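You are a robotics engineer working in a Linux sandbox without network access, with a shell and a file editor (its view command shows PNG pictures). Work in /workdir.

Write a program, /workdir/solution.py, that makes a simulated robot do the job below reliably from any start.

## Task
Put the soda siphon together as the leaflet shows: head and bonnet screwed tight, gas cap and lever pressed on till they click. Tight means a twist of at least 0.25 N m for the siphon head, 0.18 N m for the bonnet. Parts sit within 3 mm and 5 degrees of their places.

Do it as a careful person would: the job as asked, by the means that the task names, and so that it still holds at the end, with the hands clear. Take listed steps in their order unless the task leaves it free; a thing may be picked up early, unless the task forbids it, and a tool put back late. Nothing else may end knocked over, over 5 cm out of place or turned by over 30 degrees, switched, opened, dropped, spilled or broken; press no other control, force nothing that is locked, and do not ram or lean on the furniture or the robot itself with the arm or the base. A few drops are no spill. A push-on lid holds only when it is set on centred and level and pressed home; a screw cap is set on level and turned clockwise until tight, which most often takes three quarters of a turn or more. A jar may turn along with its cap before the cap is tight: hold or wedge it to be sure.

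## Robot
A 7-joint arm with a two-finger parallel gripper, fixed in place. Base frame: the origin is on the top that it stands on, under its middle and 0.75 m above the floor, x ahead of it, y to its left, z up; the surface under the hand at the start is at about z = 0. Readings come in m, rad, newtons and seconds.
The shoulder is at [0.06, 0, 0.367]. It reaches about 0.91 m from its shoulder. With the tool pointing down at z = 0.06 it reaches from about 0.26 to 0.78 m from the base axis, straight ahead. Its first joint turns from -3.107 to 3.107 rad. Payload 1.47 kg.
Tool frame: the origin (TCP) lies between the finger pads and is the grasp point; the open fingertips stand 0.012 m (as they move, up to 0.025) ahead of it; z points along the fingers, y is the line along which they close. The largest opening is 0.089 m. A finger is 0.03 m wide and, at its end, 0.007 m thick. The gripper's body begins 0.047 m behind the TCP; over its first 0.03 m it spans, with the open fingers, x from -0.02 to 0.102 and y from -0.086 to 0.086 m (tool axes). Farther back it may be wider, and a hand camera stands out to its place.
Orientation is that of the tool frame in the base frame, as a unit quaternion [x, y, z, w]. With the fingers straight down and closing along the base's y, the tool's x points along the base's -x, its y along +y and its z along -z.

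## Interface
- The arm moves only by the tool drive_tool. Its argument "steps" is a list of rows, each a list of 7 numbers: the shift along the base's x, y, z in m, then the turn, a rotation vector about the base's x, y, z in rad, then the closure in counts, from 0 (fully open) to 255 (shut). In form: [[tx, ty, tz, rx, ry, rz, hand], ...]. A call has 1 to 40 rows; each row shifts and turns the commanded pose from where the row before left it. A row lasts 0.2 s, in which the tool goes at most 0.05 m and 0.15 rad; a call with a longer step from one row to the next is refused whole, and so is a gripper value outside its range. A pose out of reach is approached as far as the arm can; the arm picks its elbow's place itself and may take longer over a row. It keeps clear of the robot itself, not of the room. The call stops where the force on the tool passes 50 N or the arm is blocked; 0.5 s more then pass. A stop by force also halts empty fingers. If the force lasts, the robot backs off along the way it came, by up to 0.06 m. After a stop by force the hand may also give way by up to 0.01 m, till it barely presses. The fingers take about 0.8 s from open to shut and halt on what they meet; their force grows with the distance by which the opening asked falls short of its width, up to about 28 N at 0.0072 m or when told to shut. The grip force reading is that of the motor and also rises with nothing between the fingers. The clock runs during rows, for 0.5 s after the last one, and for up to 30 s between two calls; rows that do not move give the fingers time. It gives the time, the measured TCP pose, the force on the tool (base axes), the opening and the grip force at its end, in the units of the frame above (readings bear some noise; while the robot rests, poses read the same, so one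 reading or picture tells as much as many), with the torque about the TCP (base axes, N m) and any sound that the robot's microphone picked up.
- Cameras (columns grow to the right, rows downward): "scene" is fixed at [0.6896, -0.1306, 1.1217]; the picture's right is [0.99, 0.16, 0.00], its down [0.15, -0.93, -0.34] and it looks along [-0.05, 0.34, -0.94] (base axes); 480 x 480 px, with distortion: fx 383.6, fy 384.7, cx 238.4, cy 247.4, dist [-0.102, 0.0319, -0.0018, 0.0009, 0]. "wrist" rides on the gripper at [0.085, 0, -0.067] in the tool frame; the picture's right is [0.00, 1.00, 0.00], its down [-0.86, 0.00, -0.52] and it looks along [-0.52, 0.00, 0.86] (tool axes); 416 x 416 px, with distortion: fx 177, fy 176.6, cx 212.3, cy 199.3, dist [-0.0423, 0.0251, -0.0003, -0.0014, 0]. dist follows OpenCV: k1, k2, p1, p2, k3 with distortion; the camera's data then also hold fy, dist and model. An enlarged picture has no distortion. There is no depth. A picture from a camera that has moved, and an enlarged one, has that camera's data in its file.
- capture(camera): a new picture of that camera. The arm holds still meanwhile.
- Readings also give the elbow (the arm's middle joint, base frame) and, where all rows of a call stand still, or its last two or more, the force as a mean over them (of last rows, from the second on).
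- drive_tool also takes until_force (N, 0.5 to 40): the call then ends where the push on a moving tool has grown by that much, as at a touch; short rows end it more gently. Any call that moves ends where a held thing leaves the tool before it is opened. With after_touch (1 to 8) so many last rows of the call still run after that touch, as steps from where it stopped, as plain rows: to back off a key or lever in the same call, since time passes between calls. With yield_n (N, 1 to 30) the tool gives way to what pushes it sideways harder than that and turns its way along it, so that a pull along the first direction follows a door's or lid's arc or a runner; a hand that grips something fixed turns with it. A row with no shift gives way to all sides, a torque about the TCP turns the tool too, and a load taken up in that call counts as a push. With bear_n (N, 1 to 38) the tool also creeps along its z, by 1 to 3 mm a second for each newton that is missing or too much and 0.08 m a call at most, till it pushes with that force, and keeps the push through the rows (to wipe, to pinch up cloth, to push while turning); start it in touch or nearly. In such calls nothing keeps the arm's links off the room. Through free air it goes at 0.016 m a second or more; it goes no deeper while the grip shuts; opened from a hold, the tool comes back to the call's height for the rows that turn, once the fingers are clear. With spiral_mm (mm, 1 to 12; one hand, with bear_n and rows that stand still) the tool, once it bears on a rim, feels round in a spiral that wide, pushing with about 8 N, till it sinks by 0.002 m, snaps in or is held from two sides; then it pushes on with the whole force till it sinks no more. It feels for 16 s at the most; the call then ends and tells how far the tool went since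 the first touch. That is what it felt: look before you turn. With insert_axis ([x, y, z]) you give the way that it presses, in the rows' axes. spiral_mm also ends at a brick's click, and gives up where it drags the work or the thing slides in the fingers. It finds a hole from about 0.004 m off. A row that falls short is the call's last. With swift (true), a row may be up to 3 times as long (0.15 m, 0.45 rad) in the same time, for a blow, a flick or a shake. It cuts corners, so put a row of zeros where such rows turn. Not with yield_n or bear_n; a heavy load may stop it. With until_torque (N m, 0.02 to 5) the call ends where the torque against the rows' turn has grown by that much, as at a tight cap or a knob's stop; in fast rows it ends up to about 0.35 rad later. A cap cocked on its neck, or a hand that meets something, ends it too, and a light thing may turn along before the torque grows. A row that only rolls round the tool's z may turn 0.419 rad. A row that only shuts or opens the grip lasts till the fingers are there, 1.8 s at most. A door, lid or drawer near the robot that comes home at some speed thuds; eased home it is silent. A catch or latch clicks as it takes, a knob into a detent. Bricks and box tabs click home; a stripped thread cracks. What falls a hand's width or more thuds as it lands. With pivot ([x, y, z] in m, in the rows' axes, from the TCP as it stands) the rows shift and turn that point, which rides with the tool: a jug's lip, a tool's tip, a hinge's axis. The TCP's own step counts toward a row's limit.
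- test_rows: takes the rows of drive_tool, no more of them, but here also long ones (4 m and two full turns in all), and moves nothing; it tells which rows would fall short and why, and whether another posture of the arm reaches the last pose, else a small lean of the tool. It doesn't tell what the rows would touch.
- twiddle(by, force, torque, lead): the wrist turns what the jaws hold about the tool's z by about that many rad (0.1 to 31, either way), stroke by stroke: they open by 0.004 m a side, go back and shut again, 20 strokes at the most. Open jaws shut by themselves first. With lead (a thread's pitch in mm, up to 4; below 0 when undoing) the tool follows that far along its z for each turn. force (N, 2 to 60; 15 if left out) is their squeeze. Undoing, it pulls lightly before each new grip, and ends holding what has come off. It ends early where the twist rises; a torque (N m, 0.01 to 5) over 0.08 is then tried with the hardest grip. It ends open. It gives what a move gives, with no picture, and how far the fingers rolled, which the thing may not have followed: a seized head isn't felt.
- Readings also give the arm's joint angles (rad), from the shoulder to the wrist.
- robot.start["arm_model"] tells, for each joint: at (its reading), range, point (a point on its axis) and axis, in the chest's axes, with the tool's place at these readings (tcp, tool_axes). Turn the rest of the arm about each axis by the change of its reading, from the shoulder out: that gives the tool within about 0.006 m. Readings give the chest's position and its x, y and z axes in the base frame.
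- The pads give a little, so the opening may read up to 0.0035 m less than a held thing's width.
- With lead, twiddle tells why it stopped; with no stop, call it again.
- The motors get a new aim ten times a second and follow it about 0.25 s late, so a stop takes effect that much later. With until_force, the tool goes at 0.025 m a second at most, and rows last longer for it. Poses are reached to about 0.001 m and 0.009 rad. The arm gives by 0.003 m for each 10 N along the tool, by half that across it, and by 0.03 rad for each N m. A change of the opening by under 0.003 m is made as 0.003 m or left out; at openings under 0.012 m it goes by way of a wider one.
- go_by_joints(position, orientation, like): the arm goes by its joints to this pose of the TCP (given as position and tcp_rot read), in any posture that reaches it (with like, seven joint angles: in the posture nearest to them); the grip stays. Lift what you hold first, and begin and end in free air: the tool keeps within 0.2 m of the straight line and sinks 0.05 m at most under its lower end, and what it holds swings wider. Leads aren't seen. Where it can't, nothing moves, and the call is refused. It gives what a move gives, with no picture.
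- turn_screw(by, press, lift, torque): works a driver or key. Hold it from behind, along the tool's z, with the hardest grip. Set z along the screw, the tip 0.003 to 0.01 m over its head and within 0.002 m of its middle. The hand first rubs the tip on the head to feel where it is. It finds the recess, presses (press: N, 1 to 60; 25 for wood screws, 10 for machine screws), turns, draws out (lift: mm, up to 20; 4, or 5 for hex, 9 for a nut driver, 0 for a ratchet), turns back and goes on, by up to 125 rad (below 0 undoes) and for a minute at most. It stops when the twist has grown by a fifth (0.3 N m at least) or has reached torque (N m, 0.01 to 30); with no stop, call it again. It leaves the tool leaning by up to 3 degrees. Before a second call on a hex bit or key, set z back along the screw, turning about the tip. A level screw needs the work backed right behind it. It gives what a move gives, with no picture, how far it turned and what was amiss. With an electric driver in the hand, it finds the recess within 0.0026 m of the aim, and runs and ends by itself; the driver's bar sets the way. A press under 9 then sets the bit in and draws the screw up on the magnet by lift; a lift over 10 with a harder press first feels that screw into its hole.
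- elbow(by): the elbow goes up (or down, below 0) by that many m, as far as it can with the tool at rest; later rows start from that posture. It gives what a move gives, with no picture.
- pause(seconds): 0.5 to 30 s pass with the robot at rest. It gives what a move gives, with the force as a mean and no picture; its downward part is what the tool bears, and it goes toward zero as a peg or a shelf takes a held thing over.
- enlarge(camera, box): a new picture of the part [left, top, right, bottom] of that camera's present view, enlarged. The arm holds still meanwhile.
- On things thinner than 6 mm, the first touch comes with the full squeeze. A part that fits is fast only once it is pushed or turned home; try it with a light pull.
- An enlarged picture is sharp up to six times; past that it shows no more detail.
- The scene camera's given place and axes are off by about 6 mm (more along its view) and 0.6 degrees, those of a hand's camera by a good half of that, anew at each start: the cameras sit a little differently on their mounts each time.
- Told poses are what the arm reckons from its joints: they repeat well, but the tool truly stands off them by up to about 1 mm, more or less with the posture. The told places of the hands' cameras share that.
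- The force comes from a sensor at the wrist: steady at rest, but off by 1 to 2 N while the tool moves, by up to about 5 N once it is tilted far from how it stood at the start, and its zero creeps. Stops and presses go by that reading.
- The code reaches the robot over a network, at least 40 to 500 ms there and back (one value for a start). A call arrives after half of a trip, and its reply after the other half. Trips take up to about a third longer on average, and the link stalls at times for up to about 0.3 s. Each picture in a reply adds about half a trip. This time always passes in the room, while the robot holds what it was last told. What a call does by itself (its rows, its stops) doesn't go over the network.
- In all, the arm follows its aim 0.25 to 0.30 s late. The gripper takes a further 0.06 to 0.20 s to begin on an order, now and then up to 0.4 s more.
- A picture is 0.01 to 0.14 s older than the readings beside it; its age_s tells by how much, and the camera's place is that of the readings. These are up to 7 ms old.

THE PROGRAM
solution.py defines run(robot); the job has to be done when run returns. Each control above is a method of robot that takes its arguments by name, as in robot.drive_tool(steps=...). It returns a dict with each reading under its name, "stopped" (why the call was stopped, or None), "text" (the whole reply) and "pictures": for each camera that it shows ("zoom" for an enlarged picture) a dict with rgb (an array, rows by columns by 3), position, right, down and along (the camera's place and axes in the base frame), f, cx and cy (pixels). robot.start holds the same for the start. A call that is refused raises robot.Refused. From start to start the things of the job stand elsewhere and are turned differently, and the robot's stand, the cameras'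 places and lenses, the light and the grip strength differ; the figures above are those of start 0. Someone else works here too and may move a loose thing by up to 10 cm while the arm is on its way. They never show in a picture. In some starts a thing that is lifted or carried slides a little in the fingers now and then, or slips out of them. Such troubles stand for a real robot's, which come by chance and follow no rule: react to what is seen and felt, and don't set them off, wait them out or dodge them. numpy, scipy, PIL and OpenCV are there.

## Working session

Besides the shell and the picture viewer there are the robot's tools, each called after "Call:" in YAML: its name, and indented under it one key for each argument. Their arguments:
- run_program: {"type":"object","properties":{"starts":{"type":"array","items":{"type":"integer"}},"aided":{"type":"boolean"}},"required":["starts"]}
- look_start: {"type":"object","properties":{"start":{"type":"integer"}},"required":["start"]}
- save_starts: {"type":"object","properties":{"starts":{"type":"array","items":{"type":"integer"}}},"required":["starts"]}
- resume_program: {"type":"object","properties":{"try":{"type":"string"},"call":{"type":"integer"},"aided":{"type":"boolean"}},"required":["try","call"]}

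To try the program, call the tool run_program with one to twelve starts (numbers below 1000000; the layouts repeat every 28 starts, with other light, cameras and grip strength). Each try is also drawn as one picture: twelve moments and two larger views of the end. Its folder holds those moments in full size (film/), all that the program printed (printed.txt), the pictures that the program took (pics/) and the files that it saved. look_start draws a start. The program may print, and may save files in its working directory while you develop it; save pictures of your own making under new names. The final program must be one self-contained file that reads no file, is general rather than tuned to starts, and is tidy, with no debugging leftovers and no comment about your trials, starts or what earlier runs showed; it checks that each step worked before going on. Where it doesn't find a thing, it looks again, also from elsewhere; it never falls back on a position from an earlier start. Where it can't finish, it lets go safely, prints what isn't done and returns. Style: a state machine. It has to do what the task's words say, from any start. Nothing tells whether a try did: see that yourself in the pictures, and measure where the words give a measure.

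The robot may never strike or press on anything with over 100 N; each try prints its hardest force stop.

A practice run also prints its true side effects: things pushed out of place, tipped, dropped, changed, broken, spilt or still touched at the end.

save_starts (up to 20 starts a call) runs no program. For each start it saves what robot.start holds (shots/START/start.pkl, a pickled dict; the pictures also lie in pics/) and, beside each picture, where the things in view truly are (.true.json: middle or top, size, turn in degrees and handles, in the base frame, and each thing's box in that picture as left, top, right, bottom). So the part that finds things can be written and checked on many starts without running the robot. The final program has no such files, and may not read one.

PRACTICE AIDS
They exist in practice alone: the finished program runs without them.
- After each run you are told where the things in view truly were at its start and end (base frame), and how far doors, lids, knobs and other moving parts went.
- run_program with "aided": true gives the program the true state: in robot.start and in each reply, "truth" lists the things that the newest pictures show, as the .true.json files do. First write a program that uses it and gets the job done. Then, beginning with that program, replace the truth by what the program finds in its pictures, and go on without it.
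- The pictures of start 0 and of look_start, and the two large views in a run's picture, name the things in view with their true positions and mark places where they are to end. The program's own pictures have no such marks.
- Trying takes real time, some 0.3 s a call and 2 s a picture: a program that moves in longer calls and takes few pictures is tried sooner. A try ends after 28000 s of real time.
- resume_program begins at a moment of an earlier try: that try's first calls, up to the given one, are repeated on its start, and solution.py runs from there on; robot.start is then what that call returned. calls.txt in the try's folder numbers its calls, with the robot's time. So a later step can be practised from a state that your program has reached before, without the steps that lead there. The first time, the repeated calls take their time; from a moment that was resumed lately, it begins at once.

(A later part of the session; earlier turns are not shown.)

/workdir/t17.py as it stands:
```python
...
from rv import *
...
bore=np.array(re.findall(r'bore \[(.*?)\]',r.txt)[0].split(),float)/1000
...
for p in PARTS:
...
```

```bash
cd /workdir && cat src/d_arm.py src/e_plan.py
```

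```text
# ----------------------------------------------------------------------------- the arm

WIDEST = 0.0888
HEADROOM = 0.025        # kept under the hand and its load on the way
STIFFNESS = 1600        # of the arm and the siphon together when pressing down, in N/m
TWIST_LIMIT = 2.85      # how far the last joint is turned either way


def fingertip(opening):
    """How far the fingertips stand ahead of the tool's origin."""
    return np.interp(opening, (0, 0.02, 0.03, 0.05, 0.07, WIDEST),
                     (0.0246, 0.0256, 0.0252, 0.0232, 0.0189, 0.0126))


@lru_cache(maxsize=None)
class Hand:
    """The room that the hand takes, in the tool frame, between two openings in millimetres."""

    def __init__(self, narrow, wide):
        short, long = np.sort(fingertip(np.array([narrow, wide]) * MM)) / MM
        near, far = narrow / 2, wide / 2
        fingers = [box(xs, side * np.array(ys), zs) for side in (1, -1) for xs, ys, zs in (
            ((-16, 16), (near, far + 7.5), (short - 39, long)),
            ((-8.5, 8.5), (near, far + 13), (short - 39, long - 8)),
            ((-14, 14), (near, far + 16), (short - 52, long - 39)))]
        span = min(far + 51, 87)
        links = [box((-14, 14), side * np.array([min(near, 12), outer]), zs) for side in (1, -1)
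                 for outer, zs in ((far + 28, (short - 62, long - 50)), (span, (short - 85, long - 62)))]
        body = [*links, box((-25, 25), (-52, 52), (-80, -47)), box((-32, 32), (-52, 52), (-120, -80)),
                box((-38, 38), (-52, 52), (-190, -120)), box((-56, -32), (-30, 30), (-120, -82)),
                box((32, 85), (-14, 14), (-125, -92)), box((75, 110), (-22, 22), (-100, -66))]
        self.boxes = np.array(fingers + body).reshape(-1, 8, 3)
        self.fingers = np.concatenate([skin(piece, 3 * MM) for piece in fingers])
        self.body = np.concatenate([skin(piece, 0.012) for piece in body])
        self.whole = np.concatenate([self.fingers[::4], self.body])
        self.tips = np.concatenate([piece[1] for piece in fingers])
        self.knobs = np.concatenate([piece[1] for piece in body])

    def contains(self, points):
        low, high = self.boxes.min(axis=1) - MM, self.boxes.max(axis=1) + MM
        return ((points[:, None] > low) & (points[:, None] < high)).all(axis=2).any()


def opened_from(width):
    """The room that the hand takes between this opening and its widest."""
    return Hand(round(width / MM), round(WIDEST / MM))


class Space:
    """Tells whether the hand and the arm stay clear of a set of obstacles."""

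    def __init__(self, prisms):
        self.tight, self.roomy, self.body, self.way = (
            Relief(prisms, margin * MM) for margin in (1.5, 5, 8, 15))

    def admits(self, tool, hand):
        return (self.tight.clearance(placed(tool, hand.fingers)) > 1.2 * MM
                and self.body.clearance(placed(tool, hand.body)) > 6 * MM)

    def headroom(self, tool, points):
        return self.way.clearance(placed(tool, points))

    def hover(self, tool, points):
        """The lowest pose straight above `tool` from which it is safe to travel."""
        return raised(tool, max(0, HEADROOM + 2 * MM - self.headroom(tool, points)))


class Chain:
    """The arm's kinematics."""
    NIMBLE = np.array([1, 1, 0.15, 1, 1, 1, 1])     # sparing the third joint keeps the elbow up
    UNDERSIDE = np.array([level(around) * np.cos(down) - UP * np.sin(down)
                          for around, down in product(np.arange(12) * np.pi / 6, (0, 0.6, 1.2))])

    def __init__(self, start):
        model, chest = start["arm_model"], np.array(start["chest position"])
        self.rest, self.limits = np.array(model["at"]), np.array(model["range"]) + (0.08, -0.08)
        self.points = np.array(model["point"]) + chest
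        self.axes = np.array(model["axis"]) / np.linalg.norm(model["axis"], axis=1)[:, None]
        self.tool = frame(Rotation.from_matrix(np.transpose(model["tool_axes"])).as_matrix(),
                          model["tcp"] + chest)
        self.shoulder = self.points[1]
        self.barred = []    # tool poses of which the arm has fallen short

    def forward(self, joints):
        """The tool's pose, and a point on each joint's axis and its direction."""
        rotations = Rotation.from_rotvec(self.axes * (joints - self.rest)[:, None]).as_matrix()
        link, points, axes = np.eye(4), np.empty((7, 3)), np.empty((7, 3))
        for i, (rotation, point) in enumerate(zip(rotations, self.points)):
            points[i], axes[i] = placed(link, point), link[:3, :3] @ self.axes[i]
            link = link @ frame(rotation, point - rotation @ point)
        return link @ self.tool, points, axes

    def solve(self, tool, joints=None):
        """Joint angles that reach the pose, or None."""
        if joints is None:
            azimuth = heading(placed(tool, -0.25 * UP) - self.shoulder)
            twist = wrapped(azimuth + np.pi / 2 - heading(-tool[:3, 1]))
            joints = np.array([azimuth, 0.2, 0, 1.6, 0, 1.0, twist])
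        for _ in range(40):
            nimble = self.NIMBLE * (joints == np.clip(joints, *self.limits.T))
            joints = np.clip(joints, *self.limits.T)
            pose, points, axes = self.forward(joints)
            miss = np.r_[tool[:3, 3] - pose[:3, 3], 0.3 * turn_between(pose, tool)]
            if np.linalg.norm(miss) < 0.2 * MM:
                return joints
            slope = np.r_[np.cross(axes, pose[:3, 3] - points).T, 0.3 * axes.T] * nimble
            step = nimble * (slope.T @ np.linalg.solve(slope @ slope.T + 1e-4 * np.eye(6), miss))
            joints = joints + step * min(1, 0.4 / np.abs(step).max())
        return None

    def clear(self, joints, space):
        """Whether the wrist and the forearm keep off the obstacles."""
        tool, points, axes = self.forward(joints)
        balls = [(placed(tool, -0.235 * UP), 0.045), (points[4], 0.068),
                 *((points[4] - axes[4] * back, 0.045) for back in np.arange(0.06, 0.3, 0.05))]
        skins = np.concatenate([centre + radius * self.UNDERSIDE for centre, radius in balls])
        return space.way.clearance(skins) > 0.015

    def descends(self, top, tool, space):
        """Whether the tool can go straight down without a folded elbow or a flip of the wrist."""
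        if any(np.abs(tool - other).max() < 0.1 for other in self.barred):
            return False
        joints, drop = None, top[2, 3] - tool[2, 3]
        for height in np.linspace(drop, 0, int(drop / 0.06) + 2):
            joints = self.solve(raised(tool, height), joints)
            if (joints is None or joints[3] > 3.01 or abs(joints[6]) > TWIST_LIMIT
                    or not self.clear(joints, space)
                    or abs(joints[5]) < 0.25 and abs(np.sin(joints[4])) > 0.4):
                return False
        return True

    def strain(self, tools):
        """Roughly how far the arm has to stretch for each pose; 1 is its full length."""
        wrists = tools[..., :3, 3] - 0.247 * tools[..., :3, 2] - self.shoulder
        along = (wrists * tools[..., :3, 2]).sum(axis=-1)
        across = np.sqrt(np.maximum((wrists ** 2).sum(axis=-1) - along ** 2, 0))
        return np.hypot(along, across - 0.076) / 0.645


class Arm:
    """Moves the robot and takes its pictures."""

    def __init__(self, robot):
        self.robot, self.state = robot, robot.start
        self.chain, self.eye = Chain(robot.start), Eye()
        self.lens = robot.start["pictures"]["wrist"]
        axes = np.array([self.lens["right"], self.lens["down"], self.lens["along"]]).T
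        self.mount = inverse(self.pose) @ frame(axes, self.lens["position"])
        self.asked, self.unloaded = WIDEST, np.zeros(3)
        self.news = ""      # sounds and reasons for stops since the last grip

    @property
    def pose(self):
        return frame(Rotation.from_quat(self.state["tcp_rot"]).as_matrix(), self.state["position"])

    @property
    def joints(self):
        return np.array(self.state["joint angles"])

    @property
    def force(self):
        """The force on the tool since it was last tared."""
        return self.state["contact_force"] - self.unloaded

    @property
    def opening(self):
        return self.state["opening"]

    def bulk(self, load=()):
        """Points on the hand as it is now, and on its load, in the tool frame."""
        opening = round(self.opening / MM)
        return np.concatenate([Hand(opening, opening).whole, np.reshape(load, (-1, 3))])

    def note(self, reply):
        self.state = reply
        self.news += f" {reply.get('heard')} {reply['stopped']}"
        return reply["stopped"]

    def drive(self, rows, **options):
        """Runs rows of shifts and turns; tells why they were stopped, if they were."""
        closure = float(np.clip(255 * (1 - self.asked / WIDEST), 0, 255))
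        steps = [[*map(float, row), closure] for row in rows]
        for start in range(0, len(steps), 40):
            if self.note(self.robot.drive_tool(steps=steps[start:start + 40], **options)):
                break
        return self.state["stopped"]

    def glide(self, goal, pace=0.04, **options):
        """A straight move, `pace` to a row; tells why it was stopped, if it was."""
        way = np.r_[goal[:3, 3] - self.pose[:3, 3], turn_between(self.pose, goal)]
        count = int(max(np.linalg.norm(way[:3]) / pace, np.linalg.norm(way[3:]) / 0.14)) + 1
        stopped = self.drive([way / count] * count, **options)
        if "out of reach" in self.state["text"] and np.linalg.norm((goal - self.pose)[:3, 3]) > 5 * MM:
            self.chain.barred.append(goal)
            raise Setback("the arm falls short")
        return stopped

    def go(self, goal, pace=0.04, **options):
        """A straight move that must not meet anything."""
        if self.glide(goal, pace, **options):
            raise Setback(f"a move was cut short ({self.state['stopped']})")

    def roll(self, angle, pace, **options):
        """Turns clockwise, seen from above."""
        count = int(abs(angle) / pace) + 1
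        return self.drive([(0, 0, 0, 0, 0, -angle / count)] * count, **options)

    def settle(self, goal, point=np.zeros(3), within=0.75 * MM):
        """Corrects until a point of the tool frame is where the goal pose puts it."""
        for _ in range(5):
            miss = placed(goal, point) - placed(self.pose, point)
            if np.hypot(*miss[:2]) < within and abs(miss[2]) < 0.8 * MM:
                return
            self.drive([(*np.clip(0.7 * miss, -0.01, 0.01), 0, 0, 0)])

    def tare(self):
        self.drive(np.zeros((2, 6)))
        self.unloaded = np.array(self.state["contact_force"])

    def bear(self, push, slant):
        """One short step toward pressing down with `push`, the force leaning by `slant`.

        The arm spreads outward as it presses, which the step makes up for.
        """
        force, outward = self.force, level(heading(self.pose[:3, 3] - self.chain.shoulder))
        rise = np.clip((force[2] - push) / STIFFNESS, -2 * MM, 5 * MM)
        aside = (0.15 * MM * (force - slant * force[2]) + 0.075 * rise * outward)[:2]
        self.drive([(*aside / 2, rise / 2, 0, 0, 0)] * 2 + [np.zeros(6)] * 2)

    def jaws(self, opening):
        if opening != self.asked:
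            self.asked = opening
            self.drive([np.zeros(6)])

    def withdraw(self, space):
        """Rises straight out of the clutter and opens wide."""
        above = space.hover(self.pose, opened_from(self.opening).whole)
        if self.glide(above):
            self.go(above)
        self.jaws(WIDEST)

    def swing(self, start, end):
        """Goes by the joints, in stages too short for the robot to choose a way of its own."""
        slant = max(np.sin(lean(self.chain.forward(joints)[0])) for joints in (start, end))
        stages = int(np.abs((end - start) * (1, 1, 1, 1, 1, 1, slant)).max() / 0.6) + 1
        for joints in np.linspace(start, end, stages + 1)[1:]:
            pose = self.chain.forward(joints)[0]
            if self.note(self.robot.go_by_joints(
                    position=pose[:3, 3].tolist(), like=joints.tolist(),
                    orientation=Rotation.from_matrix(pose[:3, :3]).as_quat().tolist())):
                raise Setback(f"a move was cut short ({self.state['stopped']})")

    def travel(self, goal, space, load=()):
        """Goes up, across by the joints and down, no higher than the obstacles demand."""
        bulk = self.bulk(load)

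        def passable(start, end):
            line = np.linspace(start, end, int(np.abs(end - start).max() / 0.07) + 2)
            return all(space.headroom(self.chain.forward(joints)[0], bulk) > HEADROOM - 5 * MM
                       and self.chain.clear(joints, space) for joints in line)

        def levels(pose, seed):
            poses = [raised(space.hover(pose, bulk), lift) for lift in np.arange(0, 0.4, 0.04)]
            solved = [(pose, self.chain.solve(pose, seed)) for pose in poses]
            return [(pose, joints) for pose, joints in solved if joints is not None]

        routes = product(levels(self.pose, self.joints), levels(goal, None))
        for (start, before), (end, after) in sorted(routes, key=lambda r: r[0][0][2, 3] + r[1][0][2, 3]):
            if passable(before, after):
                if start[2, 3] > self.pose[2, 3] + 3 * MM:
                    self.go(start)
                self.swing(before, after)
                if end[2, 3] > goal[2, 3] + 3 * MM:
                    self.go(goal)
                return
        raise Setback("there is no clear way for the arm")

    def picture(self, region):
        reply = self.robot.enlarge(camera="wrist", box=[int(edge) for edge in region])
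        return View(reply["pictures"]["zoom"], self.eye)

    def close_up(self, point, radius):
        """An enlarged picture of the surroundings of a point."""
        lens, width = self.lens, self.lens["rgb"].shape[1]
        local = placed(inverse(self.pose @ self.mount), point)
        matrix = np.array([[lens["f"], 0, lens["cx"]], [0, lens["fy"], lens["cy"]], [0, 0, 1]])
        pixel = cv2.projectPoints(local[None], np.zeros(3), np.zeros(3), matrix,
                                  np.array(lens["dist"]))[0].ravel()
        half = int(np.clip(lens["f"] * radius / local[2], width / 12, width / 2))
        pixel = np.clip(pixel, half, width - half).astype(int)
        return self.picture([*(pixel - half), *(pixel + half)])

    def awkwardness(self, tool, point, space):
        """How poorly the camera would see a point with the hand open; over 1 if not at all."""
        camera = tool @ self.mount
        local = placed(inverse(camera), point)
        distance = np.linalg.norm(local)
        sight = camera[:3, 3] + np.outer(np.arange(0.05, distance - 0.015, 0.004) / distance,
                                         point - camera[:3, 3])
        hidden = (space.roomy.clearance(sight) < 0
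                  or opened_from(WIDEST).contains(placed(inverse(tool), sight)))
        return hidden + (1 - local[2] / distance) * 3.5

    def look_round(self, point, height, count, space, screens, shoot):
        """Pictures that `shoot` takes from evenly spaced sides of a point."""
        outward = (point - self.chain.shoulder) * (1, 1, 0)
        farthest = np.interp(height, (0.3, 0.42), (0.64, 0.58))
        position = (self.chain.shoulder * (1, 1, 0) + UP * height
                    + level(heading(outward)) * np.clip(np.linalg.norm(outward), 0.28, farthest))
        rounds = []
        for first_side in heading(outward) + np.arange(np.pi / 16, 2 * np.pi / count, np.pi / 8):
            poses = [space.hover(looking(position, first_side + side * 2 * np.pi / count), self.bulk())
                     for side in range(count)]
            stops = [(joints[6], pose) for pose in poses
                     if (joints := self.chain.solve(pose)) is not None and self.chain.clear(joints, space)]
            cost = (3 * (count - len(stops)) + sum(self.awkwardness(pose, point, screens) + 3 * pose[2, 3]
                                                   + 0.01 * twist ** 2 for twist, pose in stops))
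            rounds.append((cost, sorted(stops, key=first, reverse=bool(self.joints[6] > 0))))
        views = []
        for _, pose in min(rounds, key=first)[1]:
            self.travel(pose, space)
            views += shoot()
        return views


# ----------------------------------------------------------------------------- planning grips

GAP = 0.011     # by which the fingers are opened wider than a part, before and after a grip


@dataclass
class Move:
    """A grip (the tool's pose in the part's frame) and the pose to which it takes the part."""
    grip: np.ndarray
    width: float
    goal: np.ndarray
    final: bool


def pad_places(hold, pitch, girth):
    """Places (x, z) for the middle of the fingertips' end on a hold, each with a cost.

    The steps take in the places where a corner just clears the table under a lying part and
    under a standing one. The cost grows as less of the hold lies well inside the pads.
    """
    sin, cos = np.sin(pitch), np.cos(pitch)
    heights = np.arange(hold.low + 0.5, hold.high)
    for x, z in product((1.8 + 16 * abs(cos) - girth) % 3 + np.arange(-21, 16, 3),
                        (1.8 + 16 * sin - hold.low) % 3 + np.arange(hold.low - 18, hold.high + 16, 3)):
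        aside, along = np.meshgrid(np.array([-2, 0, 2]) - x, heights - z)
        across, depth = aside * cos - along * sin, aside * sin + along * cos
        on_pad = (np.abs(across) < 15.3) & (depth > 0.7) & (depth < 30)
        if on_pad.all() if hold.facings else (on_pad.sum(axis=0) >= (2, 4, 2)).all():
            yield x, z, (ramp(on_pad.sum() / 3, 14, 0) + 0.02 * abs(across[on_pad].mean())
                         + 0.04 * abs(depth[on_pad].mean() - 8) ** 0.5)


@lru_cache(maxsize=1)
class Grips:
    """The ways to hold a part; the straight grips from above come first and cost least."""

    def __init__(self, part):
        def rolls(degrees):
            return np.array([turn(UP * np.radians(angle)) for angle in degrees])

        def tool(hold, x, z, pitch):
            return (shift(np.array([x, 0, z]) * MM) @ turn(Y * (np.pi + pitch))
                    @ shift(-UP * fingertip(2 * hold.radius * MM)))

        main = part.holds[0]
        straight = rolls(range(0, 360, 10 if part.round else 180)) @ tool(main, 0, part.grip, 0)
        entries = [(straight, main, 0, -1)]
        for hold, pitch in product(part.holds, np.radians(range(0, 166, 15))):
            bases = shift(X * hold.x * MM) @ rolls(hold.facings or range(0, 360, 15))
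            for (x, z, cost), flip in product(pad_places(hold, pitch, part.girth), rolls((0, 180))):
                entries.append((bases @ tool(hold, x, z, pitch) @ flip, hold, pitch + 1e-3, cost))
        poses, holds, pitches, costs = zip(*entries)
        widths, counts = [2 * hold.radius * MM for hold in holds], list(map(len, poses))
        self.poses = np.concatenate(poses)
        self.widths, self.pitches, self.costs = np.repeat([widths, pitches, costs], counts, axis=1)


def gripping(width):
    return Hand(round(width / MM), round((width + GAP) / MM))


class Planner:
    """Finds how to take one part to its place, by way of a free spot of the table if need be."""
    PATIENCE = 5000

    def __init__(self, part, table, chain, extra=()):
        self.part, self.chain, self.grips = part, chain, Grips(part)
        self.space = Space([*table.prisms(without=part), *extra])
        self.spots = table.free_spots(chain.shoulder)
        self.upright = [down for down in part.rests if down[2] == -1]

    def resting_places(self, rests):
        return [self.part.resting(down, yaw, spot) for spot in self.spots for down in rests
                for yaw in np.arange(12) * np.pi / 6]

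    def rough_costs(self, pose, chosen):
        """Cost of some of the grips on the part in this pose; infinite if plainly impossible."""
        if len(chosen) > 10000:
            return np.concatenate([self.rough_costs(pose, half) for half in np.array_split(chosen, 2)])
        tools, costs = pose @ self.grips.poses[chosen], np.full(len(chosen), np.inf)
        tilts, strains = np.arccos(np.clip(-tools[:, 2, 2], -1, 1)), self.chain.strain(tools)
        possible = ((tilts < np.where(tools[:, 2, 3] < 0.1, 1.4, 1.6))
                    & (strains < 0.99) & (strains > 0.25))
        for width in np.unique(self.grips.widths[chosen]):
            some = np.flatnonzero(possible & (self.grips.widths[chosen] == width))
            hand, rotations = gripping(width), tools[some, :3, :3].transpose(0, 2, 1)
            tips, knobs = (points @ rotations + tools[some, None, :3, 3]
                           for points in (hand.tips, hand.knobs))
            clear = (self.space.tight.clearance(tips) > 1.2 * MM) & (self.space.body.clearance(knobs) > 6 * MM)
            cost = (0.4 * tilts[some] ** 2 + ramp(tilts[some], 1.1, 1.6)
                    + 0.5 * (self.space.roomy.clearance(tips) < MM)
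                    + 1.5 * ramp(strains[some], 0.92, 1) + ramp(strains[some], 0.45, 0.25))
            costs[some] = np.where(clear, cost, np.inf)
        return costs

    def room_for(self, pose, grip, width):
        """Whether the hand can come down on the part in this pose, shut, and leave again."""
        tool, points = pose @ grip, placed(inverse(grip), self.part.surface)
        opened = round((width + GAP) / MM)
        return (self.space.admits(tool, gripping(width))
                and not Hand(round(width / MM) + 4, opened).contains(points)
                and not any(Hand(opened, opened).contains(points - tool[2, :3] * lift)
                            for lift in (0.005, 0.01, 0.02, 0.035)))

    def in_reach(self, pose, grip, width):
        tool = pose @ grip
        bulk = np.concatenate([opened_from(width).whole, placed(inverse(grip), self.part.corners)])
        return self.chain.descends(raised(self.space.hover(tool, bulk), 0.035), tool, self.space)

    def moves(self, pose, goals, final, steepest=np.pi):
        """Feasible moves from the pose to one of the goals, the cheapest first."""
        chosen = np.flatnonzero(self.grips.pitches <= steepest)
        costs = self.grips.costs[chosen] + self.rough_costs(pose, chosen)
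        chosen, costs = chosen[np.isfinite(costs)], costs[np.isfinite(costs)]
        totals = np.array([np.float32(costs + self.rough_costs(goal, chosen)) for goal in goals])
        options = np.flatnonzero(np.isfinite(totals))
        takes, reached, patience = {}, {}, self.PATIENCE

        def workable(place, where, index):
            grip, width = self.grips.poses[index], self.grips.widths[index]
            key = where, np.round(grip[:3, :3], 2).tobytes()
            if reached.get(key) is False or not self.room_for(place, grip, width):
                return False
            reached[key] = self.in_reach(place, grip, width)
            return reached[key]

        for option in options[np.argsort(totals.flat[options])]:
            where, index = option // len(chosen), chosen[option % len(chosen)]
            if index not in takes:
                takes[index] = workable(pose, -1, index)
            if takes[index]:
                if workable(goals[where], where, index):
                    yield Move(self.grips.poses[index], self.grips.widths[index], goals[where], final)
                patience -= 1
                if patience == 0:
                    return

    def fetch(self, pose):
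        """A move that brings the part to a free spot, or None."""
        places = self.resting_places(self.upright if lean(pose) < 0.3 else self.part.rests)
        return next(self.moves(pose, places, False), None)

    def plan(self, pose, goals, steepest, detours=2):
        """The first move on the shortest way from the pose to one of the goals, or None."""
        for move in self.moves(pose, goals, True, steepest):
            return move
        for detour, rests in enumerate([self.upright, self.part.rests][:detours]):
            tried = []
            for move in self.moves(pose, self.resting_places(rests), False) if rests else ():
                if not any(move.goal is other for other in tried):
                    tried.append(move.goal)
                    if self.plan(move.goal, goals, steepest, detour):
                        return move
                    if len(tried) == 20:
                        break
        return None
```

```bash
cd /workdir && cat src/f_job.py
```

```text
# ----------------------------------------------------------------------------- the job

class State(Enum):
    FIND_BOTTLE = auto()
    MEASURE_BOTTLE = auto()
    SURVEY = auto()
    PREPARE = auto()
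    LOCATE = auto()
    PLAN = auto()
    PICK = auto()
    SET_DOWN = auto()
    PLACE = auto()
    TAMP = auto()
    SCREW = auto()
    PRESS = auto()
    LET_GO = auto()
    CHECK = auto()
    RECOVER = auto()
    STOP = auto()


@dataclass
class Thread:
    push: float     # N with which the part is held on its thread
    twist: float    # N m at which the turning ends
    hop: float      # mm by which the open fingers rise over the part's arms to turn back


@dataclass
class Step:
    """One picture of the leaflet. Heights are those of the part's underside, in millimetres."""
    part: Thing
    base: Thing         # what it is centred on
    seat: float         # where it sits in the end
    rim: float          # where it can first meet something
    started: float      # below this it has found its way on
    deepest: float      # it is lowered no farther
    force: float        # N with which it is set on
    finish: State = State.LET_GO
    offset: float = 0   # from the axis, along the head's gas arm
    inside: bool = False
    thread: Thread = None


STEPS = (
    Step(RISER, BORE, 21, 171, 24.5, 16, 3, inside=True),
    Step(SEAL, RISER, 174, 187, 178.5, 172, 2.5, State.TAMP),
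    Step(HEAD, BORE, 154.8, 187, 167, 157, 3, State.SCREW, thread=Thread(5, 0.40, 44)),
    Step(SPRING, HEAD, 191, 209, 200, 197, 2.5, inside=True),
    Step(PIN, SPRING, 199, 213, 202.5, 196, 2.5, inside=True),
    Step(BONNET, HEAD, 199, 219, 206.5, 198, 7, State.SCREW, thread=Thread(9, 0.28, 1)),
    Step(CAP, HEAD, 181, 191.5, 185.5, 179, 6, State.PRESS, offset=38),
    Step(LEVER, HEAD, 216, 226, 220.5, 214, 9, State.PRESS),
)
NUDGES = [np.zeros(3)] + [level(side * 2 * np.pi / sides) * radius * MM
                          for radius, sides in ((1.3, 6), (2.6, 9)) for side in range(sides)]
TILES = [(left, 70, left + 160, 230) for left in (0, 128, 256)]
ANYWHERE = [(np.array([(-0.4, -1), (1.2, -1), (1.2, 1), (-0.4, 1)]), UNKNOWN_HEIGHT)]
HARDEST_PUSH = 45
TRIES = 10


class Job:
    """The state machine: each state is the method of its name and returns the next state."""

    def __init__(self, robot):
        self.arm, self.refused = Arm(robot), robot.Refused
        self.table, self.bore, self.neck_views = None, None, []
        self.todo = list(STEPS)
        self.early = None       # parts to fetch before the siphon stands in their way
        self.installed = {}     # poses of the parts on the siphon
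        self.doubted = []       # parts, and poses of theirs that have led to a setback
        self.move = None
        self.held = None        # pose of the part in the tool frame
        self.fast = False       # whether the part has been felt to be home
        self.setbacks, self.resume = 0, None

    def run(self):
        state = State.FIND_BOTTLE
        while state is not State.STOP:
            try:
                state = getattr(self, state.name.lower())()
            except (Setback, self.refused) as trouble:
                print(f"{self.part.name}, {state.name}: {trouble}")
                self.setbacks, self.resume = self.setbacks + 1, getattr(trouble, "then", None)
                state = State.RECOVER if self.setbacks < TRIES + 4 else State.STOP
        if self.todo:
            print("Not done:", ", ".join(step.part.name for step in self.todo))
        else:
            print("The siphon is put together.")

    # -- what is known

    @property
    def step(self):
        return self.todo[0]

    @property
    def part(self):
        return self.early[0] if self.early else self.step.part

    @property
    def carried(self):
        return self.arm.pose @ self.held

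    def space(self, without=None):
        return Space(self.table.prisms(without) if self.table else ANYWHERE)

    def seat(self):
        """The pose in which the step's part is to end."""
        step = self.step
        base = self.installed.get(step.base, shift(self.bore))
        return at_height(base @ shift(X * step.offset * MM), step.seat * MM)

    def install(self, part, pose):
        """Notes a part as standing straight on its seat, under its gripped section."""
        seat = next(step.seat for step in STEPS if step.part is part) * MM
        pose = shift(placed(pose, UP * part.grip * MM)) @ turn(UP * heading(pose[:3, 0]))
        self.installed[part] = self.table.parts[part] = at_height(pose, seat)

    def close_ups(self, point, radius, height, count=3):
        return self.arm.look_round(point, height, count, self.space(), self.space(without=self.part),
                                   lambda: [self.arm.close_up(point, radius)])

    def sweep(self, point):
        return self.arm.look_round(point, 0.42, 4, self.space(), Space([]),
                                   lambda: [self.arm.picture(tile) for tile in TILES])

    # -- finding things

    def find_bottle(self):
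        arm, overviews = self.arm, []
        side = np.copysign(0.5 + 0.25 * (self.setbacks % 3), arm.pose[1, 3])
        for azimuth in np.linspace(side, -side, 2 + self.setbacks):
            position = arm.chain.shoulder * (1, 1, 0) + 0.32 * level(azimuth) + 0.45 * UP
            arm.travel(looking(position, 0.6 * azimuth, 0.2), self.space())
            overviews.append(arm.picture((58, 10, 358, 310)))
        arm.eye.learn_tint(overviews)
        for spot in bottle_spots(overviews):
            self.neck_views = self.close_ups(spot, 0.04, 0.42, 4)
            self.bore = calibrate(arm.eye, self.neck_views, spot)
            if self.bore is not None:
                return State.MEASURE_BOTTLE
        raise Setback("the bottle is not to be seen", State.FIND_BOTTLE)

    def measure_bottle(self):
        """Refines the neck's place and the camera's mounting from close by."""
        self.table = Table(self.sweep(self.bore), self.bore)
        views = self.neck_views + self.close_ups(self.bore, 0.035, 0.23, 4)
        self.bore = calibrate(self.arm.eye, views, self.bore)
        if self.bore is None:
            raise Setback("the views of the bottle's neck do not agree", State.FIND_BOTTLE)
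        return State.SURVEY

    def survey(self):
        """Maps the table; for a part that does not show, looks again from other places."""
        parts = [step.part for step in self.todo if step.part not in self.installed]
        views = self.sweep(self.bore)
        self.table = Table(views, self.bore)
        self.table.parts.update(self.installed)
        self.table.search(parts, views, self.doubted)
        stations = [pose[:3, 3] for part, pose in self.doubted if part is self.part][-1:]
        stations += [self.bore + 0.25 * level(self.setbacks + side * np.pi / 2) for side in range(4)]
        for station in stations:
            if self.part not in self.table.parts:
                self.table.search(parts, self.sweep(station), self.doubted)
        if self.part not in self.table.parts:
            raise Setback("it is not to be seen", State.SURVEY)
        return State.PREPARE if self.early is None else State.LOCATE

    def prepare(self):
        """Sees which parts the finished siphon would put out of reach."""
        table, chain = self.table, self.arm.chain
        siphon = prisms_of(SIPHON.pieces, at_height(shift(self.bore), 0))
        self.early = [part for part in (SPRING, PIN, BONNET, CAP, LEVER) if part in table.parts
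                      and not Planner(part, table, chain, siphon).fetch(table.parts[part])
                      and Planner(part, table, chain).fetch(table.parts[part])]
        return State.LOCATE

    def locate(self):
        """Measures the part's pose from three sides."""
        part, table = self.part, self.table
        if part not in table.parts:
            return State.SURVEY
        guess = table.parts[part]
        spot, radius = showing(part, guess)
        views = self.close_ups(spot, radius + 0.012, 0.2 + spot[2] / 2)
        if racked(part, guess):
            score, pose = racked_riser(guess, views)
        else:
            score, pose = recognise(part, views, table.below(spot), 0.012, self.doubted)
        if score < 0.35:
            raise Setback("it is not where it was seen", State.SURVEY)
        table.parts[part] = pose
        return State.PLAN

    # -- handling a part

    def plan(self):
        part, step = self.part, self.step
        pose, planner = self.table.parts[part], Planner(part, self.table, self.arm.chain)
        if self.early:
            self.move = planner.fetch(pose)
            if self.move is None:
                self.early.pop(0)
                return State.LOCATE
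        elif part in self.installed:
            self.move = next(planner.moves(pose, [pose], True, 0), None)
        else:
            seat = at_height(self.seat(), max(step.deepest, step.seat) * MM)
            yaws = [0] if part is LEVER else np.arange(12) * np.pi / 6
            self.move = planner.plan(pose, [seat @ turn(UP * yaw) for yaw in yaws],
                                     np.pi / 2 + 0.01 if step.inside else 0)
        if self.move is None:
            raise Setback("there is no way to take it", None if part in self.installed else State.SURVEY)
        return State.PICK

    def pick(self):
        arm, part, move, space = self.arm, self.part, self.move, self.space()
        pose = self.table.parts[part]
        arm.travel(space.hover(pose @ move.grip, opened_from(move.width).whole), space)
        if part in self.installed:
            self.take(pose)
            return State.SCREW if self.step.thread else State.PRESS
        self.last_look(pose)
        self.take(pose)
        return State.PLACE if move.final else State.SET_DOWN

    def last_look(self, pose):
        """Makes sure from above the part that it has not been moved meanwhile."""
        arm, part = self.arm, self.part
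        spot, radius = showing(part, pose)
        if arm.awkwardness(arm.pose, spot, self.space(without=part)) < 0.8:
            seen, support = fit(part, pose, [arm.close_up(spot, radius)],
                                (3 * MM, 3 * MM, 0.3 * MM, 0.005, 0.005, 0.1), 3 * MM,
                                POST_HEIGHT if racked(part, pose) else -1)
            if support < 0.3 or flat_distance(placed(seen, part.middle), spot) > 4 * MM:
                raise Setback("it has been moved")

    def take(self, pose, gap=GAP):
        """Comes straight down and grips the part, which is at this pose."""
        arm, width, tool = self.arm, self.move.width, pose @ self.move.grip
        arm.jaws(width + gap)
        arm.settle(at_height(tool, arm.pose[2, 3]))
        arm.go(tool, 0.005, until_force=5)
        arm.settle(tool)
        arm.tare()
        arm.jaws(max(width - self.part.squeeze * MM, 0))
        arm.news = ""
        if not self.holding() or arm.opening > width + 3 * MM:
            raise Setback(f"the fingers shut to {arm.opening / MM:.1f} mm")
        held = inverse(arm.pose) @ pose
        self.held = shift(Y * (inverse(self.move.grip) - held)[1, 3]) @ held

    def holding(self):
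        """Whether something keeps the fingers apart; the soft seal hardly does."""
        arm = self.arm
        return "left the tool" not in arm.news and (
            self.part is SEAL or arm.opening > (arm.asked + self.move.width) / 2 - 0.3 * MM)

    def carry(self, goal):
        """Brings the part over the goal and sees how it sits in the fingers by then."""
        arm, space = self.arm, self.space(without=self.part)
        load = placed(self.held, self.part.corners)
        arm.go(space.hover(arm.pose, arm.bulk(load)), 0.02)
        arm.travel(space.hover(goal @ inverse(self.held), arm.bulk(load)), space, load)
        if not self.holding():
            raise Setback("it has slipped out of the fingers")
        self.regard()

    def regard(self):
        """Corrects the part's pose in the hand; it can only slide and swing between the pads."""
        arm, part, guess = self.arm, self.part, self.carried
        view = arm.close_up(placed(guess, part.middle), 1.2 * part.size + 0.008)
        across = arm.pose[:3, 1]
        along = level(heading(across) - np.pi / 2)
        doubt = (0.4 * MM, 0.2 * MM, 0.7 * MM, 0.002, 0.04 if part is RISER else 0.006,
                 0.002 if part.round or lean(guess) > 0.3 else 0.1)
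        sightings = []
        for slide in (0, 3, 6, 9):
            pose, support = fit(part, raised(guess, -slide * MM), [view], doubt, 2 * MM,
                                axes=np.array([along, across, np.cross(along, across)]).T,
                                centre=placed(arm.pose, UP * 0.02))
            sightings.append((support - 0.3 * (slide > 0), pose))
        support, pose = max(sightings, key=first)
        if support > 0.4:
            self.held = inverse(arm.pose) @ pose

    def set_down(self):
        """Sets the part on a spot of the table, from where it can be taken anew."""
        arm, part, goal = self.arm, self.part, self.move.goal
        self.carry(goal)
        tool = goal @ inverse(self.held)
        if not arm.glide(raised(tool, 6 * MM), 0.005, until_force=4):
            arm.settle(raised(tool, 6 * MM))
            arm.glide(raised(tool, -6 * MM), 0.002, until_force=2.5)
        if goal is not self.table.parts[part]:
            self.table.parts[part], self.early = goal, self.early[1:]
        self.release()
        return State.LOCATE

    def release(self):
        self.held = None
        self.arm.jaws(self.move.width + GAP)
        self.arm.withdraw(self.space())

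    def place(self):
        """Lowers the part into its place; where it lands on a rim, feels for the way nearby."""
        arm, step, goal = self.arm, self.step, self.move.goal
        if step.thread:
            goal = goal @ turn(UP * (arm.chain.solve(goal @ self.move.grip)[6] + TWIST_LIMIT))
        self.carry(goal)
        gripped = placed(self.held, UP * step.part.grip * MM)
        for nudge in NUDGES:
            over, down = (at_height(shift(nudge) @ goal, height * MM) @ inverse(self.held)
                          for height in (step.rim + 4, step.deepest))
            arm.glide(over, 0.005, until_force=step.force + 2)
            arm.settle(over, gripped, 0.4 * MM)
            arm.tare()
            arm.glide(at_height(arm.pose, down[2, 3]), 0.002, until_force=step.force)
            if not self.holding():
                raise Setback("it has slipped out of the fingers")
            if self.carried[2, 3] < step.started * MM:
                self.install(step.part, self.carried)
                self.fast = step.finish is State.LET_GO
                return step.finish
        raise Setback("it does not go on")

    # -- bringing a part home

    def touch_top(self, opening):
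        """Lets go of the part and sets the fingertips on it; tells how high it stands proud."""
        arm = self.arm
        top = self.step.seat * MM + self.part.corners[:, 2].max() + fingertip(opening)
        over = at_height(frame(arm.pose[:3, :3], self.seat()[:3, 3]), top + 0.015)
        self.held = None
        arm.jaws(self.move.width + GAP)
        arm.go(at_height(arm.pose, over[2, 3]), 0.01)
        arm.jaws(opening)
        arm.settle(over)
        arm.tare()
        arm.glide(at_height(arm.pose, top - 6 * MM), 0.002, until_force=5)
        return arm.pose[2, 3] - top

    def tamp(self):
        """Lets the seal spring back to round, then pushes it down."""
        self.fast = abs(self.touch_top(0.017)) < 3 * MM
        return State.LET_GO

    def screw(self):
        """Turns clockwise, stroke by stroke, until a fresh push meets the twist at once."""
        arm, thread = self.arm, self.step.thread
        for _ in range(14):
            start, pivot = arm.joints[6], (self.carried - arm.pose)[:3, 3] * (1, 1, 0)
            stopped = arm.roll(max(TWIST_LIMIT - start, 0), 0.05, pivot=pivot.tolist(),
                               bear_n=thread.push, until_torque=thread.twist)
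            if "torque" not in str(stopped):
                self.regrip()
            elif arm.joints[6] - start < 0.4:
                self.fast = True
                return State.LET_GO
        raise Setback("it does not get tight")

    def regrip(self):
        """Takes a new grip, turned back as far as the part's shape and the wrist allow."""
        arm, part, twist = self.arm, self.part, self.arm.joints[6]
        back = twist + TWIST_LIMIT if part.round else np.pi * (twist > 0.2)
        pose = at_height(self.seat(), self.carried[2, 3]) @ turn(
            UP * (heading(self.carried[:3, 0]) - heading(self.seat()[:3, 0]) + back))
        self.install(part, self.carried)
        self.held = None
        arm.jaws(self.move.width + 2 * GAP)
        arm.go(raised(arm.pose, self.step.thread.hop * MM))
        arm.roll(-back, 0.4)
        self.take(pose, 2 * GAP)

    def press(self):
        """Pushes harder and harder, along a line that does not tip the bottle, until it clicks.

        The cap is pushed on its top. The lever is held by its post, which keeps it from
        turning, while the fingertips bear on its cup.
        """
        arm, slant = self.arm, self.seat()[:3, 0] * self.step.offset / 250
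        if self.part is CAP:
            self.touch_top(0.003)
        elif abs(askew := turn_between(self.seat(), self.carried)[2]) > 0.03:
            arm.roll(askew, 0.03, until_torque=0.15)
        lowest = arm.pose[2, 3] - 6 * MM
        for _ in range(25):
            self.fast = self.fast or "snap" in arm.news or "click" in arm.news
            if self.fast or arm.force[2] > HARDEST_PUSH or arm.pose[2, 3] < lowest:
                break
            arm.bear(HARDEST_PUSH + 1, slant)
        for _ in range(12):
            if arm.force[2] > 2:
                arm.bear(0, slant)
        return State.LET_GO

    def let_go(self):
        if self.held is None:
            self.arm.withdraw(self.space())
        else:
            self.install(self.part, self.carried)
            self.release()
        return State.CHECK

    def check(self):
        """Sees from three sides whether the part sits in its place."""
        step, part, installed = self.step, self.part, self.installed
        views = self.close_ups(placed(installed[part], UP * part.grip * MM),
                               0.075 if HEAD in installed else 0.035, 0.27)
        if HEAD in installed and part is not HEAD:
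            self.install(HEAD, seated(HEAD, installed[HEAD], views)[0])
        pose, support = seated(part, installed[part], views, step.rim * MM if step.inside else -1,
                               0 if part.round else 0.6)
        if support < 0.3:
            del installed[part], self.table.parts[part]
            raise Setback("it is not in its place", State.SURVEY)
        self.install(part, pose)
        off = at_height(installed[part], pose[2, 3])[:3, 3] - self.seat()[:3, 3]
        askew = part is LEVER and abs(turn_between(self.seat(), pose)[2]) > np.radians(4)
        if not self.fast or askew or np.linalg.norm(off) > 2.7 * MM:
            if step.finish not in (State.SCREW, State.PRESS):
                self.table.parts[part] = at_height(installed.pop(part), pose[2, 3])
                self.early = [part]
            raise Setback(f"it is not home; off by {np.round(off / MM, 1)} mm", State.PLAN)
        self.todo.pop(0)
        self.setbacks, self.doubted = 0, []
        return State.LOCATE if self.todo else State.STOP

    def recover(self):
        """Puts back what the hand holds, gets clear, and begins the step anew or gives up."""
        arm, part = self.arm, self.part
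        loose = self.table is not None and part in self.table.parts and part not in self.installed
        if loose and self.held is not None and not self.holding():
            self.resume = State.SURVEY
            if self.move.final and flat_distance(self.carried[:3, 3], self.seat()[:3, 3]) < 0.01:
                self.install(part, self.carried)
                self.fast, self.resume = self.step.finish is State.LET_GO, State.CHECK
        elif loose and self.held is not None:
            if self.setbacks < TRIES + 2:
                self.move.goal = self.table.parts[part]
                self.doubted.append((part, self.move.goal))
                return State.SET_DOWN
            arm.glide(at_height(arm.pose, 0), 0.005, until_force=3)
        elif loose:
            self.doubted.append((part, self.table.parts[part]))
        if arm.asked < WIDEST:
            self.release()
        if self.setbacks >= TRIES:
            return State.STOP
        if self.resume:
            return self.resume
        if self.early is None:
            return State.FIND_BOTTLE
        return State.CHECK if part in self.installed else State.LOCATE


def run(robot):
    Job(robot).run()
```

```bash
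cd /workdir && cat src/z_dev.py && cat rv.py && cat ed.py && cat build.sh && cat t16.py && cat t17.py && cat t21.py && cat off.py && ls runs | tail -30
```

```text
# ============================================================ development hooks (not in the final file)
import pickle as _pickle, time as _time
np.set_printoptions(precision=1, suppress=True, linewidth=170)
_truth, _log, _out, _print = {}, [], [], print
def print(*a, **k):
    _out.append(' '.join(map(str, a)))
    if _OFFLINE: _print(*a)
_OFFLINE = False
def _true(part):
    t = _truth.get(part.name)
    if t is None: return None
    c=np.array(t['centre']); yaw=np.radians(t['yaw']+90)
    if part is HEAD and t['tilt']>45:
        ax=level(np.radians(t['yaw']-90)); Xd=-np.cross(UP,ax)*np.cos(.19)+UP*np.sin(.19)
        R=np.array([Xd,np.cross(ax,Xd),ax]).T; return frame(R,c-R@[-.01,0,.027])
    R=turn(UP*yaw)
    if t['tilt']>45: R=R@turn(Y*np.radians(-t['tilt']))
    off={'siphon head':[-.01,0,.027],'soda lever':[.018,0,.0205]}.get(part.name,[0,0,part.middle[2]])
    return frame(R[:3,:3],c-R[:3,:3]@off)
def _cmp(part, pose):
    tp = _true(part)
    if tp is None or pose is None: return ''
    d = (placed(pose, part.middle) - placed(tp, part.middle)) * 1000
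    s = f'err {d} lean {np.degrees(lean(pose)):.1f}/{_truth[part.name]["tilt"]}'
    if not part.round: s += f' yaw {np.degrees(turn_between(tp, pose)[2]):.1f}'
    return s
class _Proxy:
    def __init__(s, robot): s.r, s.start, s.Refused, s.n, s.t = robot, robot.start, robot.Refused, 0, 0
    def __getattr__(s, name):
        def call(**k):
            try: r = getattr(s.r, name)(**k)
            except s.Refused as e:
                _log.append((name, k, ('refused', str(e)))); s.n += 1; print(f'      refused {name} {e}'); raise
            s.n += 1; s.t = r.get('time', s.t)
            for t in r.get('truth', []) or []: _truth[t['name']] = t
            _log.append((name, k, {**r, 'pictures': {c: {a: b for a, b in p.items() if a != 'rgb'} for c, p in r.get('pictures', {}).items()}}))
            if r.get('heard'): print(f'      heard {r["heard"]} at call {s.n}')
            if s.fuse and name != 'enlarge':
                s.fuse -= 1
                if not s.fuse: return s.drop()
            return r
        return call
    fuse = 0
    def drop(s):
        arm = _JOB[0].arm; s.fuse = 0
        print(f'    CHAOS drop at {arm.pose[:3, 3] * 1000}')
        s.drive_tool(steps=[[0] * 6 + [255 * (1 - (_JOB[0].move.width + .004) / WIDEST)]] * 6)
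        r = s.drive_tool(steps=[[0] * 6 + [min(255, 255 * (1 - arm.asked / WIDEST))]] * 4)
        return dict(r, stopped='the held thing left the tool')
_fit, _recognise, _fits = fit, recognise, []
def fit(thing, guess, views, *a, **k):
    r = _fit(thing, guess, views, *a, **k); _fits.append((thing, guess, r)); return r
def recognise(thing, *a):
    r = _recognise(thing, *a); _fits.append((thing, None, (r[1], r[0]))); return r
def _wrap(cls, name, after):
    f = getattr(cls, name)
    def g(self, *a, **k):
        _fits.clear(); r = None
        try: r = f(self, *a, **k); return r
        finally:
            try: after(self, r, *a)
            except Exception as e: print('dev', name, repr(e))
    setattr(cls, name, g)
def _state(name):
    f = getattr(Job, name)
    def g(self):
        print(f'[{self.arm.robot.n} t={self.arm.robot.t:.0f}] {name} {self.part.name}', flush=True)
        return f(self)
    setattr(Job, name, g)
def _tilt(p): return round(np.degrees(np.pi - lean(p)))
def _last(j, what):
    if _fits:
        th, guess, (pose, sup) = _fits[-1]
        print(f'    {what} sup {sup:.2f}', '' if guess is None else f'moved {(placed(pose, th.middle) - placed(guess, th.middle)) * 1000}', _cmp(th, pose))
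def _regard(j, r):
    th, guess, _ = _fits[0]; pose = j.carried
    print(f'    held sups {[round(float(f[2][1]), 2) for f in _fits]} open {j.arm.opening * 1000:.1f} moved {(placed(pose, th.middle) - placed(guess, th.middle)) * 1000} before: {_cmp(th, guess)} after: {_cmp(th, pose)}')
def _check(j, r):
    for th, guess, (pose, sup) in [max((f for f in _fits if f[0] is t), key=lambda f: f[2][1]) for t in {f[0]: 0 for f in _fits}]: print(f'    check {th.name} sup {sup:.2f} moved {(placed(pose, th.middle) - placed(guess, th.middle)) * 1000} yaw {np.degrees(turn_between(guess, pose)[2]):.1f}', _cmp(th, pose))
def _survey(j, r):
    print('    ' + ' | '.join(f'{p.name} ' + (f'{placed(j.table.parts[p], p.middle)[:2] * 1000} ' + (f'e{flat_distance(placed(j.table.parts[p], p.middle), placed(_true(p), p.middle)) * 1000:.0f}' if p.name in _truth else '') if p in j.table.parts else 'NONE') for p in (s.part for s in j.todo)))
_wrap(Job, 'survey', _survey)
_wrap(Job, 'measure_bottle', lambda j, r: print('    bore', j.bore * 1000, _truth.get('siphon bottle', {}).get('centre'), 'mount', j.arm.eye.mount_error * 1000))
_wrap(Job, 'prepare', lambda j, r: print('    early', [p.name for p in j.early]))
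_wrap(Job, 'locate', lambda j, r: _last(j, 'located'))
_wrap(Job, 'last_look', lambda j, r, *a: _last(j, 'pre-grasp'))
_wrap(Job, 'regard', _regard)
_wrap(Job, 'check', _check)
_wrap(Job, 'plan', lambda j, r: j.move and print(f'    tilt {_tilt(j.table.parts[j.part] @ j.move.grip)}>{_tilt(j.move.goal @ j.move.grip)} width {j.move.width * 1000:.1f} final {j.move.final} goal {j.move.goal[:3, 3] * 1000}'))
_wrap(Job, 'take', lambda j, r, *a: print(f'    grip {j.arm.opening * 1000:.1f} {j.arm.state["grip_force"]} F {j.arm.force}'))
_JOB = []
def _z(): j = _JOB[0]; return '' if j.held is None else f'part z {j.carried[2, 3] * 1000:.1f}'
_glide, _drive = Arm.glide, Arm.drive
def _g(self, goal, pace=0.04, **o):
    r = _glide(self, goal, pace, **o)
    if o and (r or pace == .002): print(f'    touch {bool(r)} {_z()} tool {self.pose[:3, 3] * 1000} F {self.force}')
    return r
Arm.glide = _g
_wrap(Arm, 'bear', lambda a, r, *x: x[0] and print(f'    bear F {a.force} {_z()} open {a.opening * 1000:.1f}'))
_wrap(Arm, 'roll', lambda a, r, *x: x[0] > 0 and print(f'    roll {x[0]:.2f} q7 {a.joints[6]} {_z()} F {a.force} T {a.state["ft_torque"]} {(r or "")[:60]}'))
for _s in State:
    if _s is not State.STOP: _state(_s.name.lower())
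_CHAOS, _dropped, _carry = 0, [], Job.carry
def _c(j, goal):
    p = j.arm.robot
    if _dropped.count(j.part) < 1 and _rng.random() < _CHAOS: _dropped.append(j.part); p.fuse = int(_rng.integers(1, 5))
    _carry(j, goal)
    if p.fuse: j.arm.note(p.drop()); raise Setback('it has slipped out of the fingers')
Job.carry = _c
def run(robot):
    global _rng; _rng = np.random.default_rng(int(robot.start['pictures']['wrist']['rgb'].sum()))
    proxy = _Proxy(robot); job = Job(proxy); _JOB.append(job); t0 = _time.process_time()
    try: job.run()
    finally:
        print(f'calls {proxy.n} t={proxy.t:.0f} cpu {_time.process_time() - t0:.0f}')
        if not _OFFLINE:
            _pickle.dump((robot.start, _log), open('log.pkl', 'wb')); open('dev.txt', 'w').write('\n'.join(_out) + '\n')
            _print('\n'.join(l[:110] for l in _out if l[0] not in ' ['))
from off import *
import json,re,os
from PIL import Image
class Run:
    def __init__(s,name):
        s.name=name; s.start,s.L=pickle.load(open(f'runs/{name}/log.pkl','rb'))
        fs=sorted(glob.glob(f'runs/{name}/pics/*zoom.png'),key=lambda f:int(f.split('/')[-1].split('_')[0]))
        s.en=[i+1 for i,l in enumerate(s.L) if l[0]=='enlarge']; s.files=dict(zip(s.en,fs))
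        s.eye=Eye(); s.eye.learn_tint([s.view(c) for c in s.en[:2]])
        s.txt=open(f'runs/{name}/dev.txt').read()
        m=re.findall(r'mount \[(.*?)\]',s.txt); s.eye.mount_error=np.array(m[-1].split(),float)/1000
        s.states=[(int(a),b,c) for a,b,c in re.findall(r'^\[(\d+) t=\d+\] (\w+) (.*)$',s.txt,re.M)]
    def view(s,c):
        p=dict(s.L[c-1][2]['pictures']['zoom'],rgb=np.array(Image.open(s.files[c]).convert('RGB'))); return View(p,s.eye)
    def views(s,a,b): return [s.view(c) for c in s.en if a<=c<=b]
    def truth(s,name,upto):
        for n,a,r in s.L[:upto][::-1]:
            if not isinstance(r,tuple) and n=='enlarge':
                for t in r.get('truth') or []:
                    if t['name']==name: return t
    def spans(s,state):
        for (a,st,p),(b,_,_) in zip(s.states,s.states[1:]+[(len(s.L),0,0)]):
            if st==state: yield a+1,b,next(t for t in PARTS if t.name==p)
A='src/a_base.py'; B='src/b_sight.py'; C='src/c_table.py'; D='src/d_arm.py'; E='src/e_plan.py'; F='src/f_job.py'; Z='src/z_dev.py'
def sub(f, a, b):
    s=open(f).read(); assert s.count(a)==1, (f,s.count(a),a); open(f,'w').write(s.replace(a,b))
def between(f, a, b, new):
    s=open(f).read(); i=s.index(a); j=s.index(b,i); open(f,'w').write(s[:i]+new+s[j:])
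#!/bin/bash
# ./build.sh [dev [chaos]]
cd /workdir; if [ "$1" = dev ]; then cat src/[a-z]_*.py > solution.py; echo "_CHAOS = ${2:-0}" >> solution.py; else cat src/[a-y]_*.py > solution.py; fi
python3 -m py_compile solution.py && wc -l solution.py
from rv import *
import off
def detail(thing,views,spot,radius):
    views=[v for v in views if v.shows(v.project(spot),12)]; out=[]
    for down in thing.rests:
        for likeness,guess in guesses(thing,down,views,spot,radius):
            if likeness>.15:
                tilt=0.01 if abs(down[2])==1 else .06
                pose,sup=fit(thing,guess,views,(5*MM,5*MM,MM,tilt,tilt,.2),reach=np.clip(thing.size/8,2*MM,6*MM))
                out.append(f'{np.round(down,1).tolist()} l{likeness:.2f} s{sup:.2f} m{mouth_shown(thing,pose,views):.2f}')
    return out
if __name__=='__main__':
  for name,parts in (('022_start3',(CAP,BONNET)),('025_start6',(HEAD,)),('025_start7',(HEAD,CAP,BONNET,LEVER))):
    r=Run(name); seen=set()
    for a,b,p in r.spans('locate'):
        if p in parts and (v:=r.views(a,b)):
            t=r.truth(p.name,b)
            if (p,t['tilt']) in seen: continue
            seen.add((p,t['tilt'])); spot=np.array([*t['centre'][:2],t['foot_top_z'][0]])
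            s,pose=recognise(p,v,spot,.012)
            print(name,a,p.name,t['tilt'],'->',round(s,2),round(np.degrees(lean(pose)))); print('     ',' | '.join(detail(p,v,spot,.012)))
import resource
from rv import *
mem('import')
r=Run('026_start19'); a,b,p=next(r.spans('survey')); v=r.views(a,b); mem('views')
bore=np.array(re.findall(r'bore \[(.*?)\]',r.txt)[0].split(),float)/1000
tb=Table(v,bore); mem('table'); tb.search(PARTS,v); mem('search'); ch=Chain(r.start)
for p in PARTS:
    pl=Planner(p,tb,ch); mem(f'grips {p.name} {len(pl.grips.poses)}'); pl.fetch(tb.parts[p]); mem('  fetch')
from rv import *
ims=[]
for name,part in (('027_start4',HEAD),('027_start8',RISER),('027_start10',RISER),('027_start12',SEAL),('027_start13',SPRING),('027_start13',CAP)):
    r=Run(name); a,b,p=[s for s in r.spans('survey') if s[2] is part][1 if part is RISER else 0]
    t=r.truth(part.name,b) ; print(name,a,t)
    c=np.array(t['centre']); vs=r.views(a,b); vs=sorted(vs,key=lambda v:np.abs(v.project(c)-208).max())[:2]
    for v in vs:
        im=v.rgb.astype(np.uint8).copy(); cv2.circle(im,tuple(v.project(c).astype(int)),40,(0,255,0),1); ims.append(im)
    a,b,p=[s for s in r.spans('locate') if s[2] is part and s[0]>a][0]; ims+=[v.rgb.astype(np.uint8) for v in r.views(a,b)][:3]
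    while len(ims)%5: ims.append(ims[-1]*0)
mont(ims,'v/a.png',5,300)
import pickle,glob,numpy as np,cv2,time,sys
for f in sorted(glob.glob('src/[a-y]_*.py')): exec(compile(open(f).read(),f,'exec'))
from mont import mont
np.set_printoptions(precision=1,suppress=True,linewidth=170)
def data(s):
    f=glob.glob(f'runs/018_start{s}/pics.pkl') or glob.glob(f'runs/017_start{s}/pics.pkl')
    return pickle.load(open(f[0],'rb'))
def truepose(part,t):
    c=np.array(t['centre']); yaw=np.radians(t['yaw']+90)
    if part is HEAD and t['tilt']>45:
        ax=level(np.radians(t['yaw']-90)); Xd=-np.cross(UP,ax)*np.cos(.19)+UP*np.sin(.19)
        R=np.array([Xd,np.cross(ax,Xd),ax]).T; return frame(R,c-R@[-.01,0,.027]+[0,0,0])
    R=turn(UP*yaw)
    if t['tilt']>45: R=R@turn(Y*np.radians(-t['tilt']))
    off={'siphon head':[-.01,0,.027],'soda lever':[.018,0,.0205]}.get(part.name,[0,0,part.middle[2]])
    return frame(R[:3,:3],c-R[:3,:3]@off)
def draw(view,items,crop=None):
    im=np.clip(view.rgb,0,255).astype(np.uint8).copy()
    for thing,pose in items:
        if pose is None: continue
        p,n=outline(thing,pose,view)
        for u in view.project(placed(pose,p)): cv2.circle(im,tuple(np.round(u*16).astype(int)),10,(0,255,0),-1,cv2.LINE_AA,4)
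    return im
023_start18
024_start18
025_start0
025_start18
025_start2
025_start5
025_start6
025_start7
025_start8
025_start9
026_start0
026_start10
026_start11
026_start12
026_start13
026_start14
026_start15
026_start16
026_start17
026_start19
026_start2
026_start5
027_start1
027_start10
027_start11
027_start12
027_start13
027_start3
027_start4
027_start8
```

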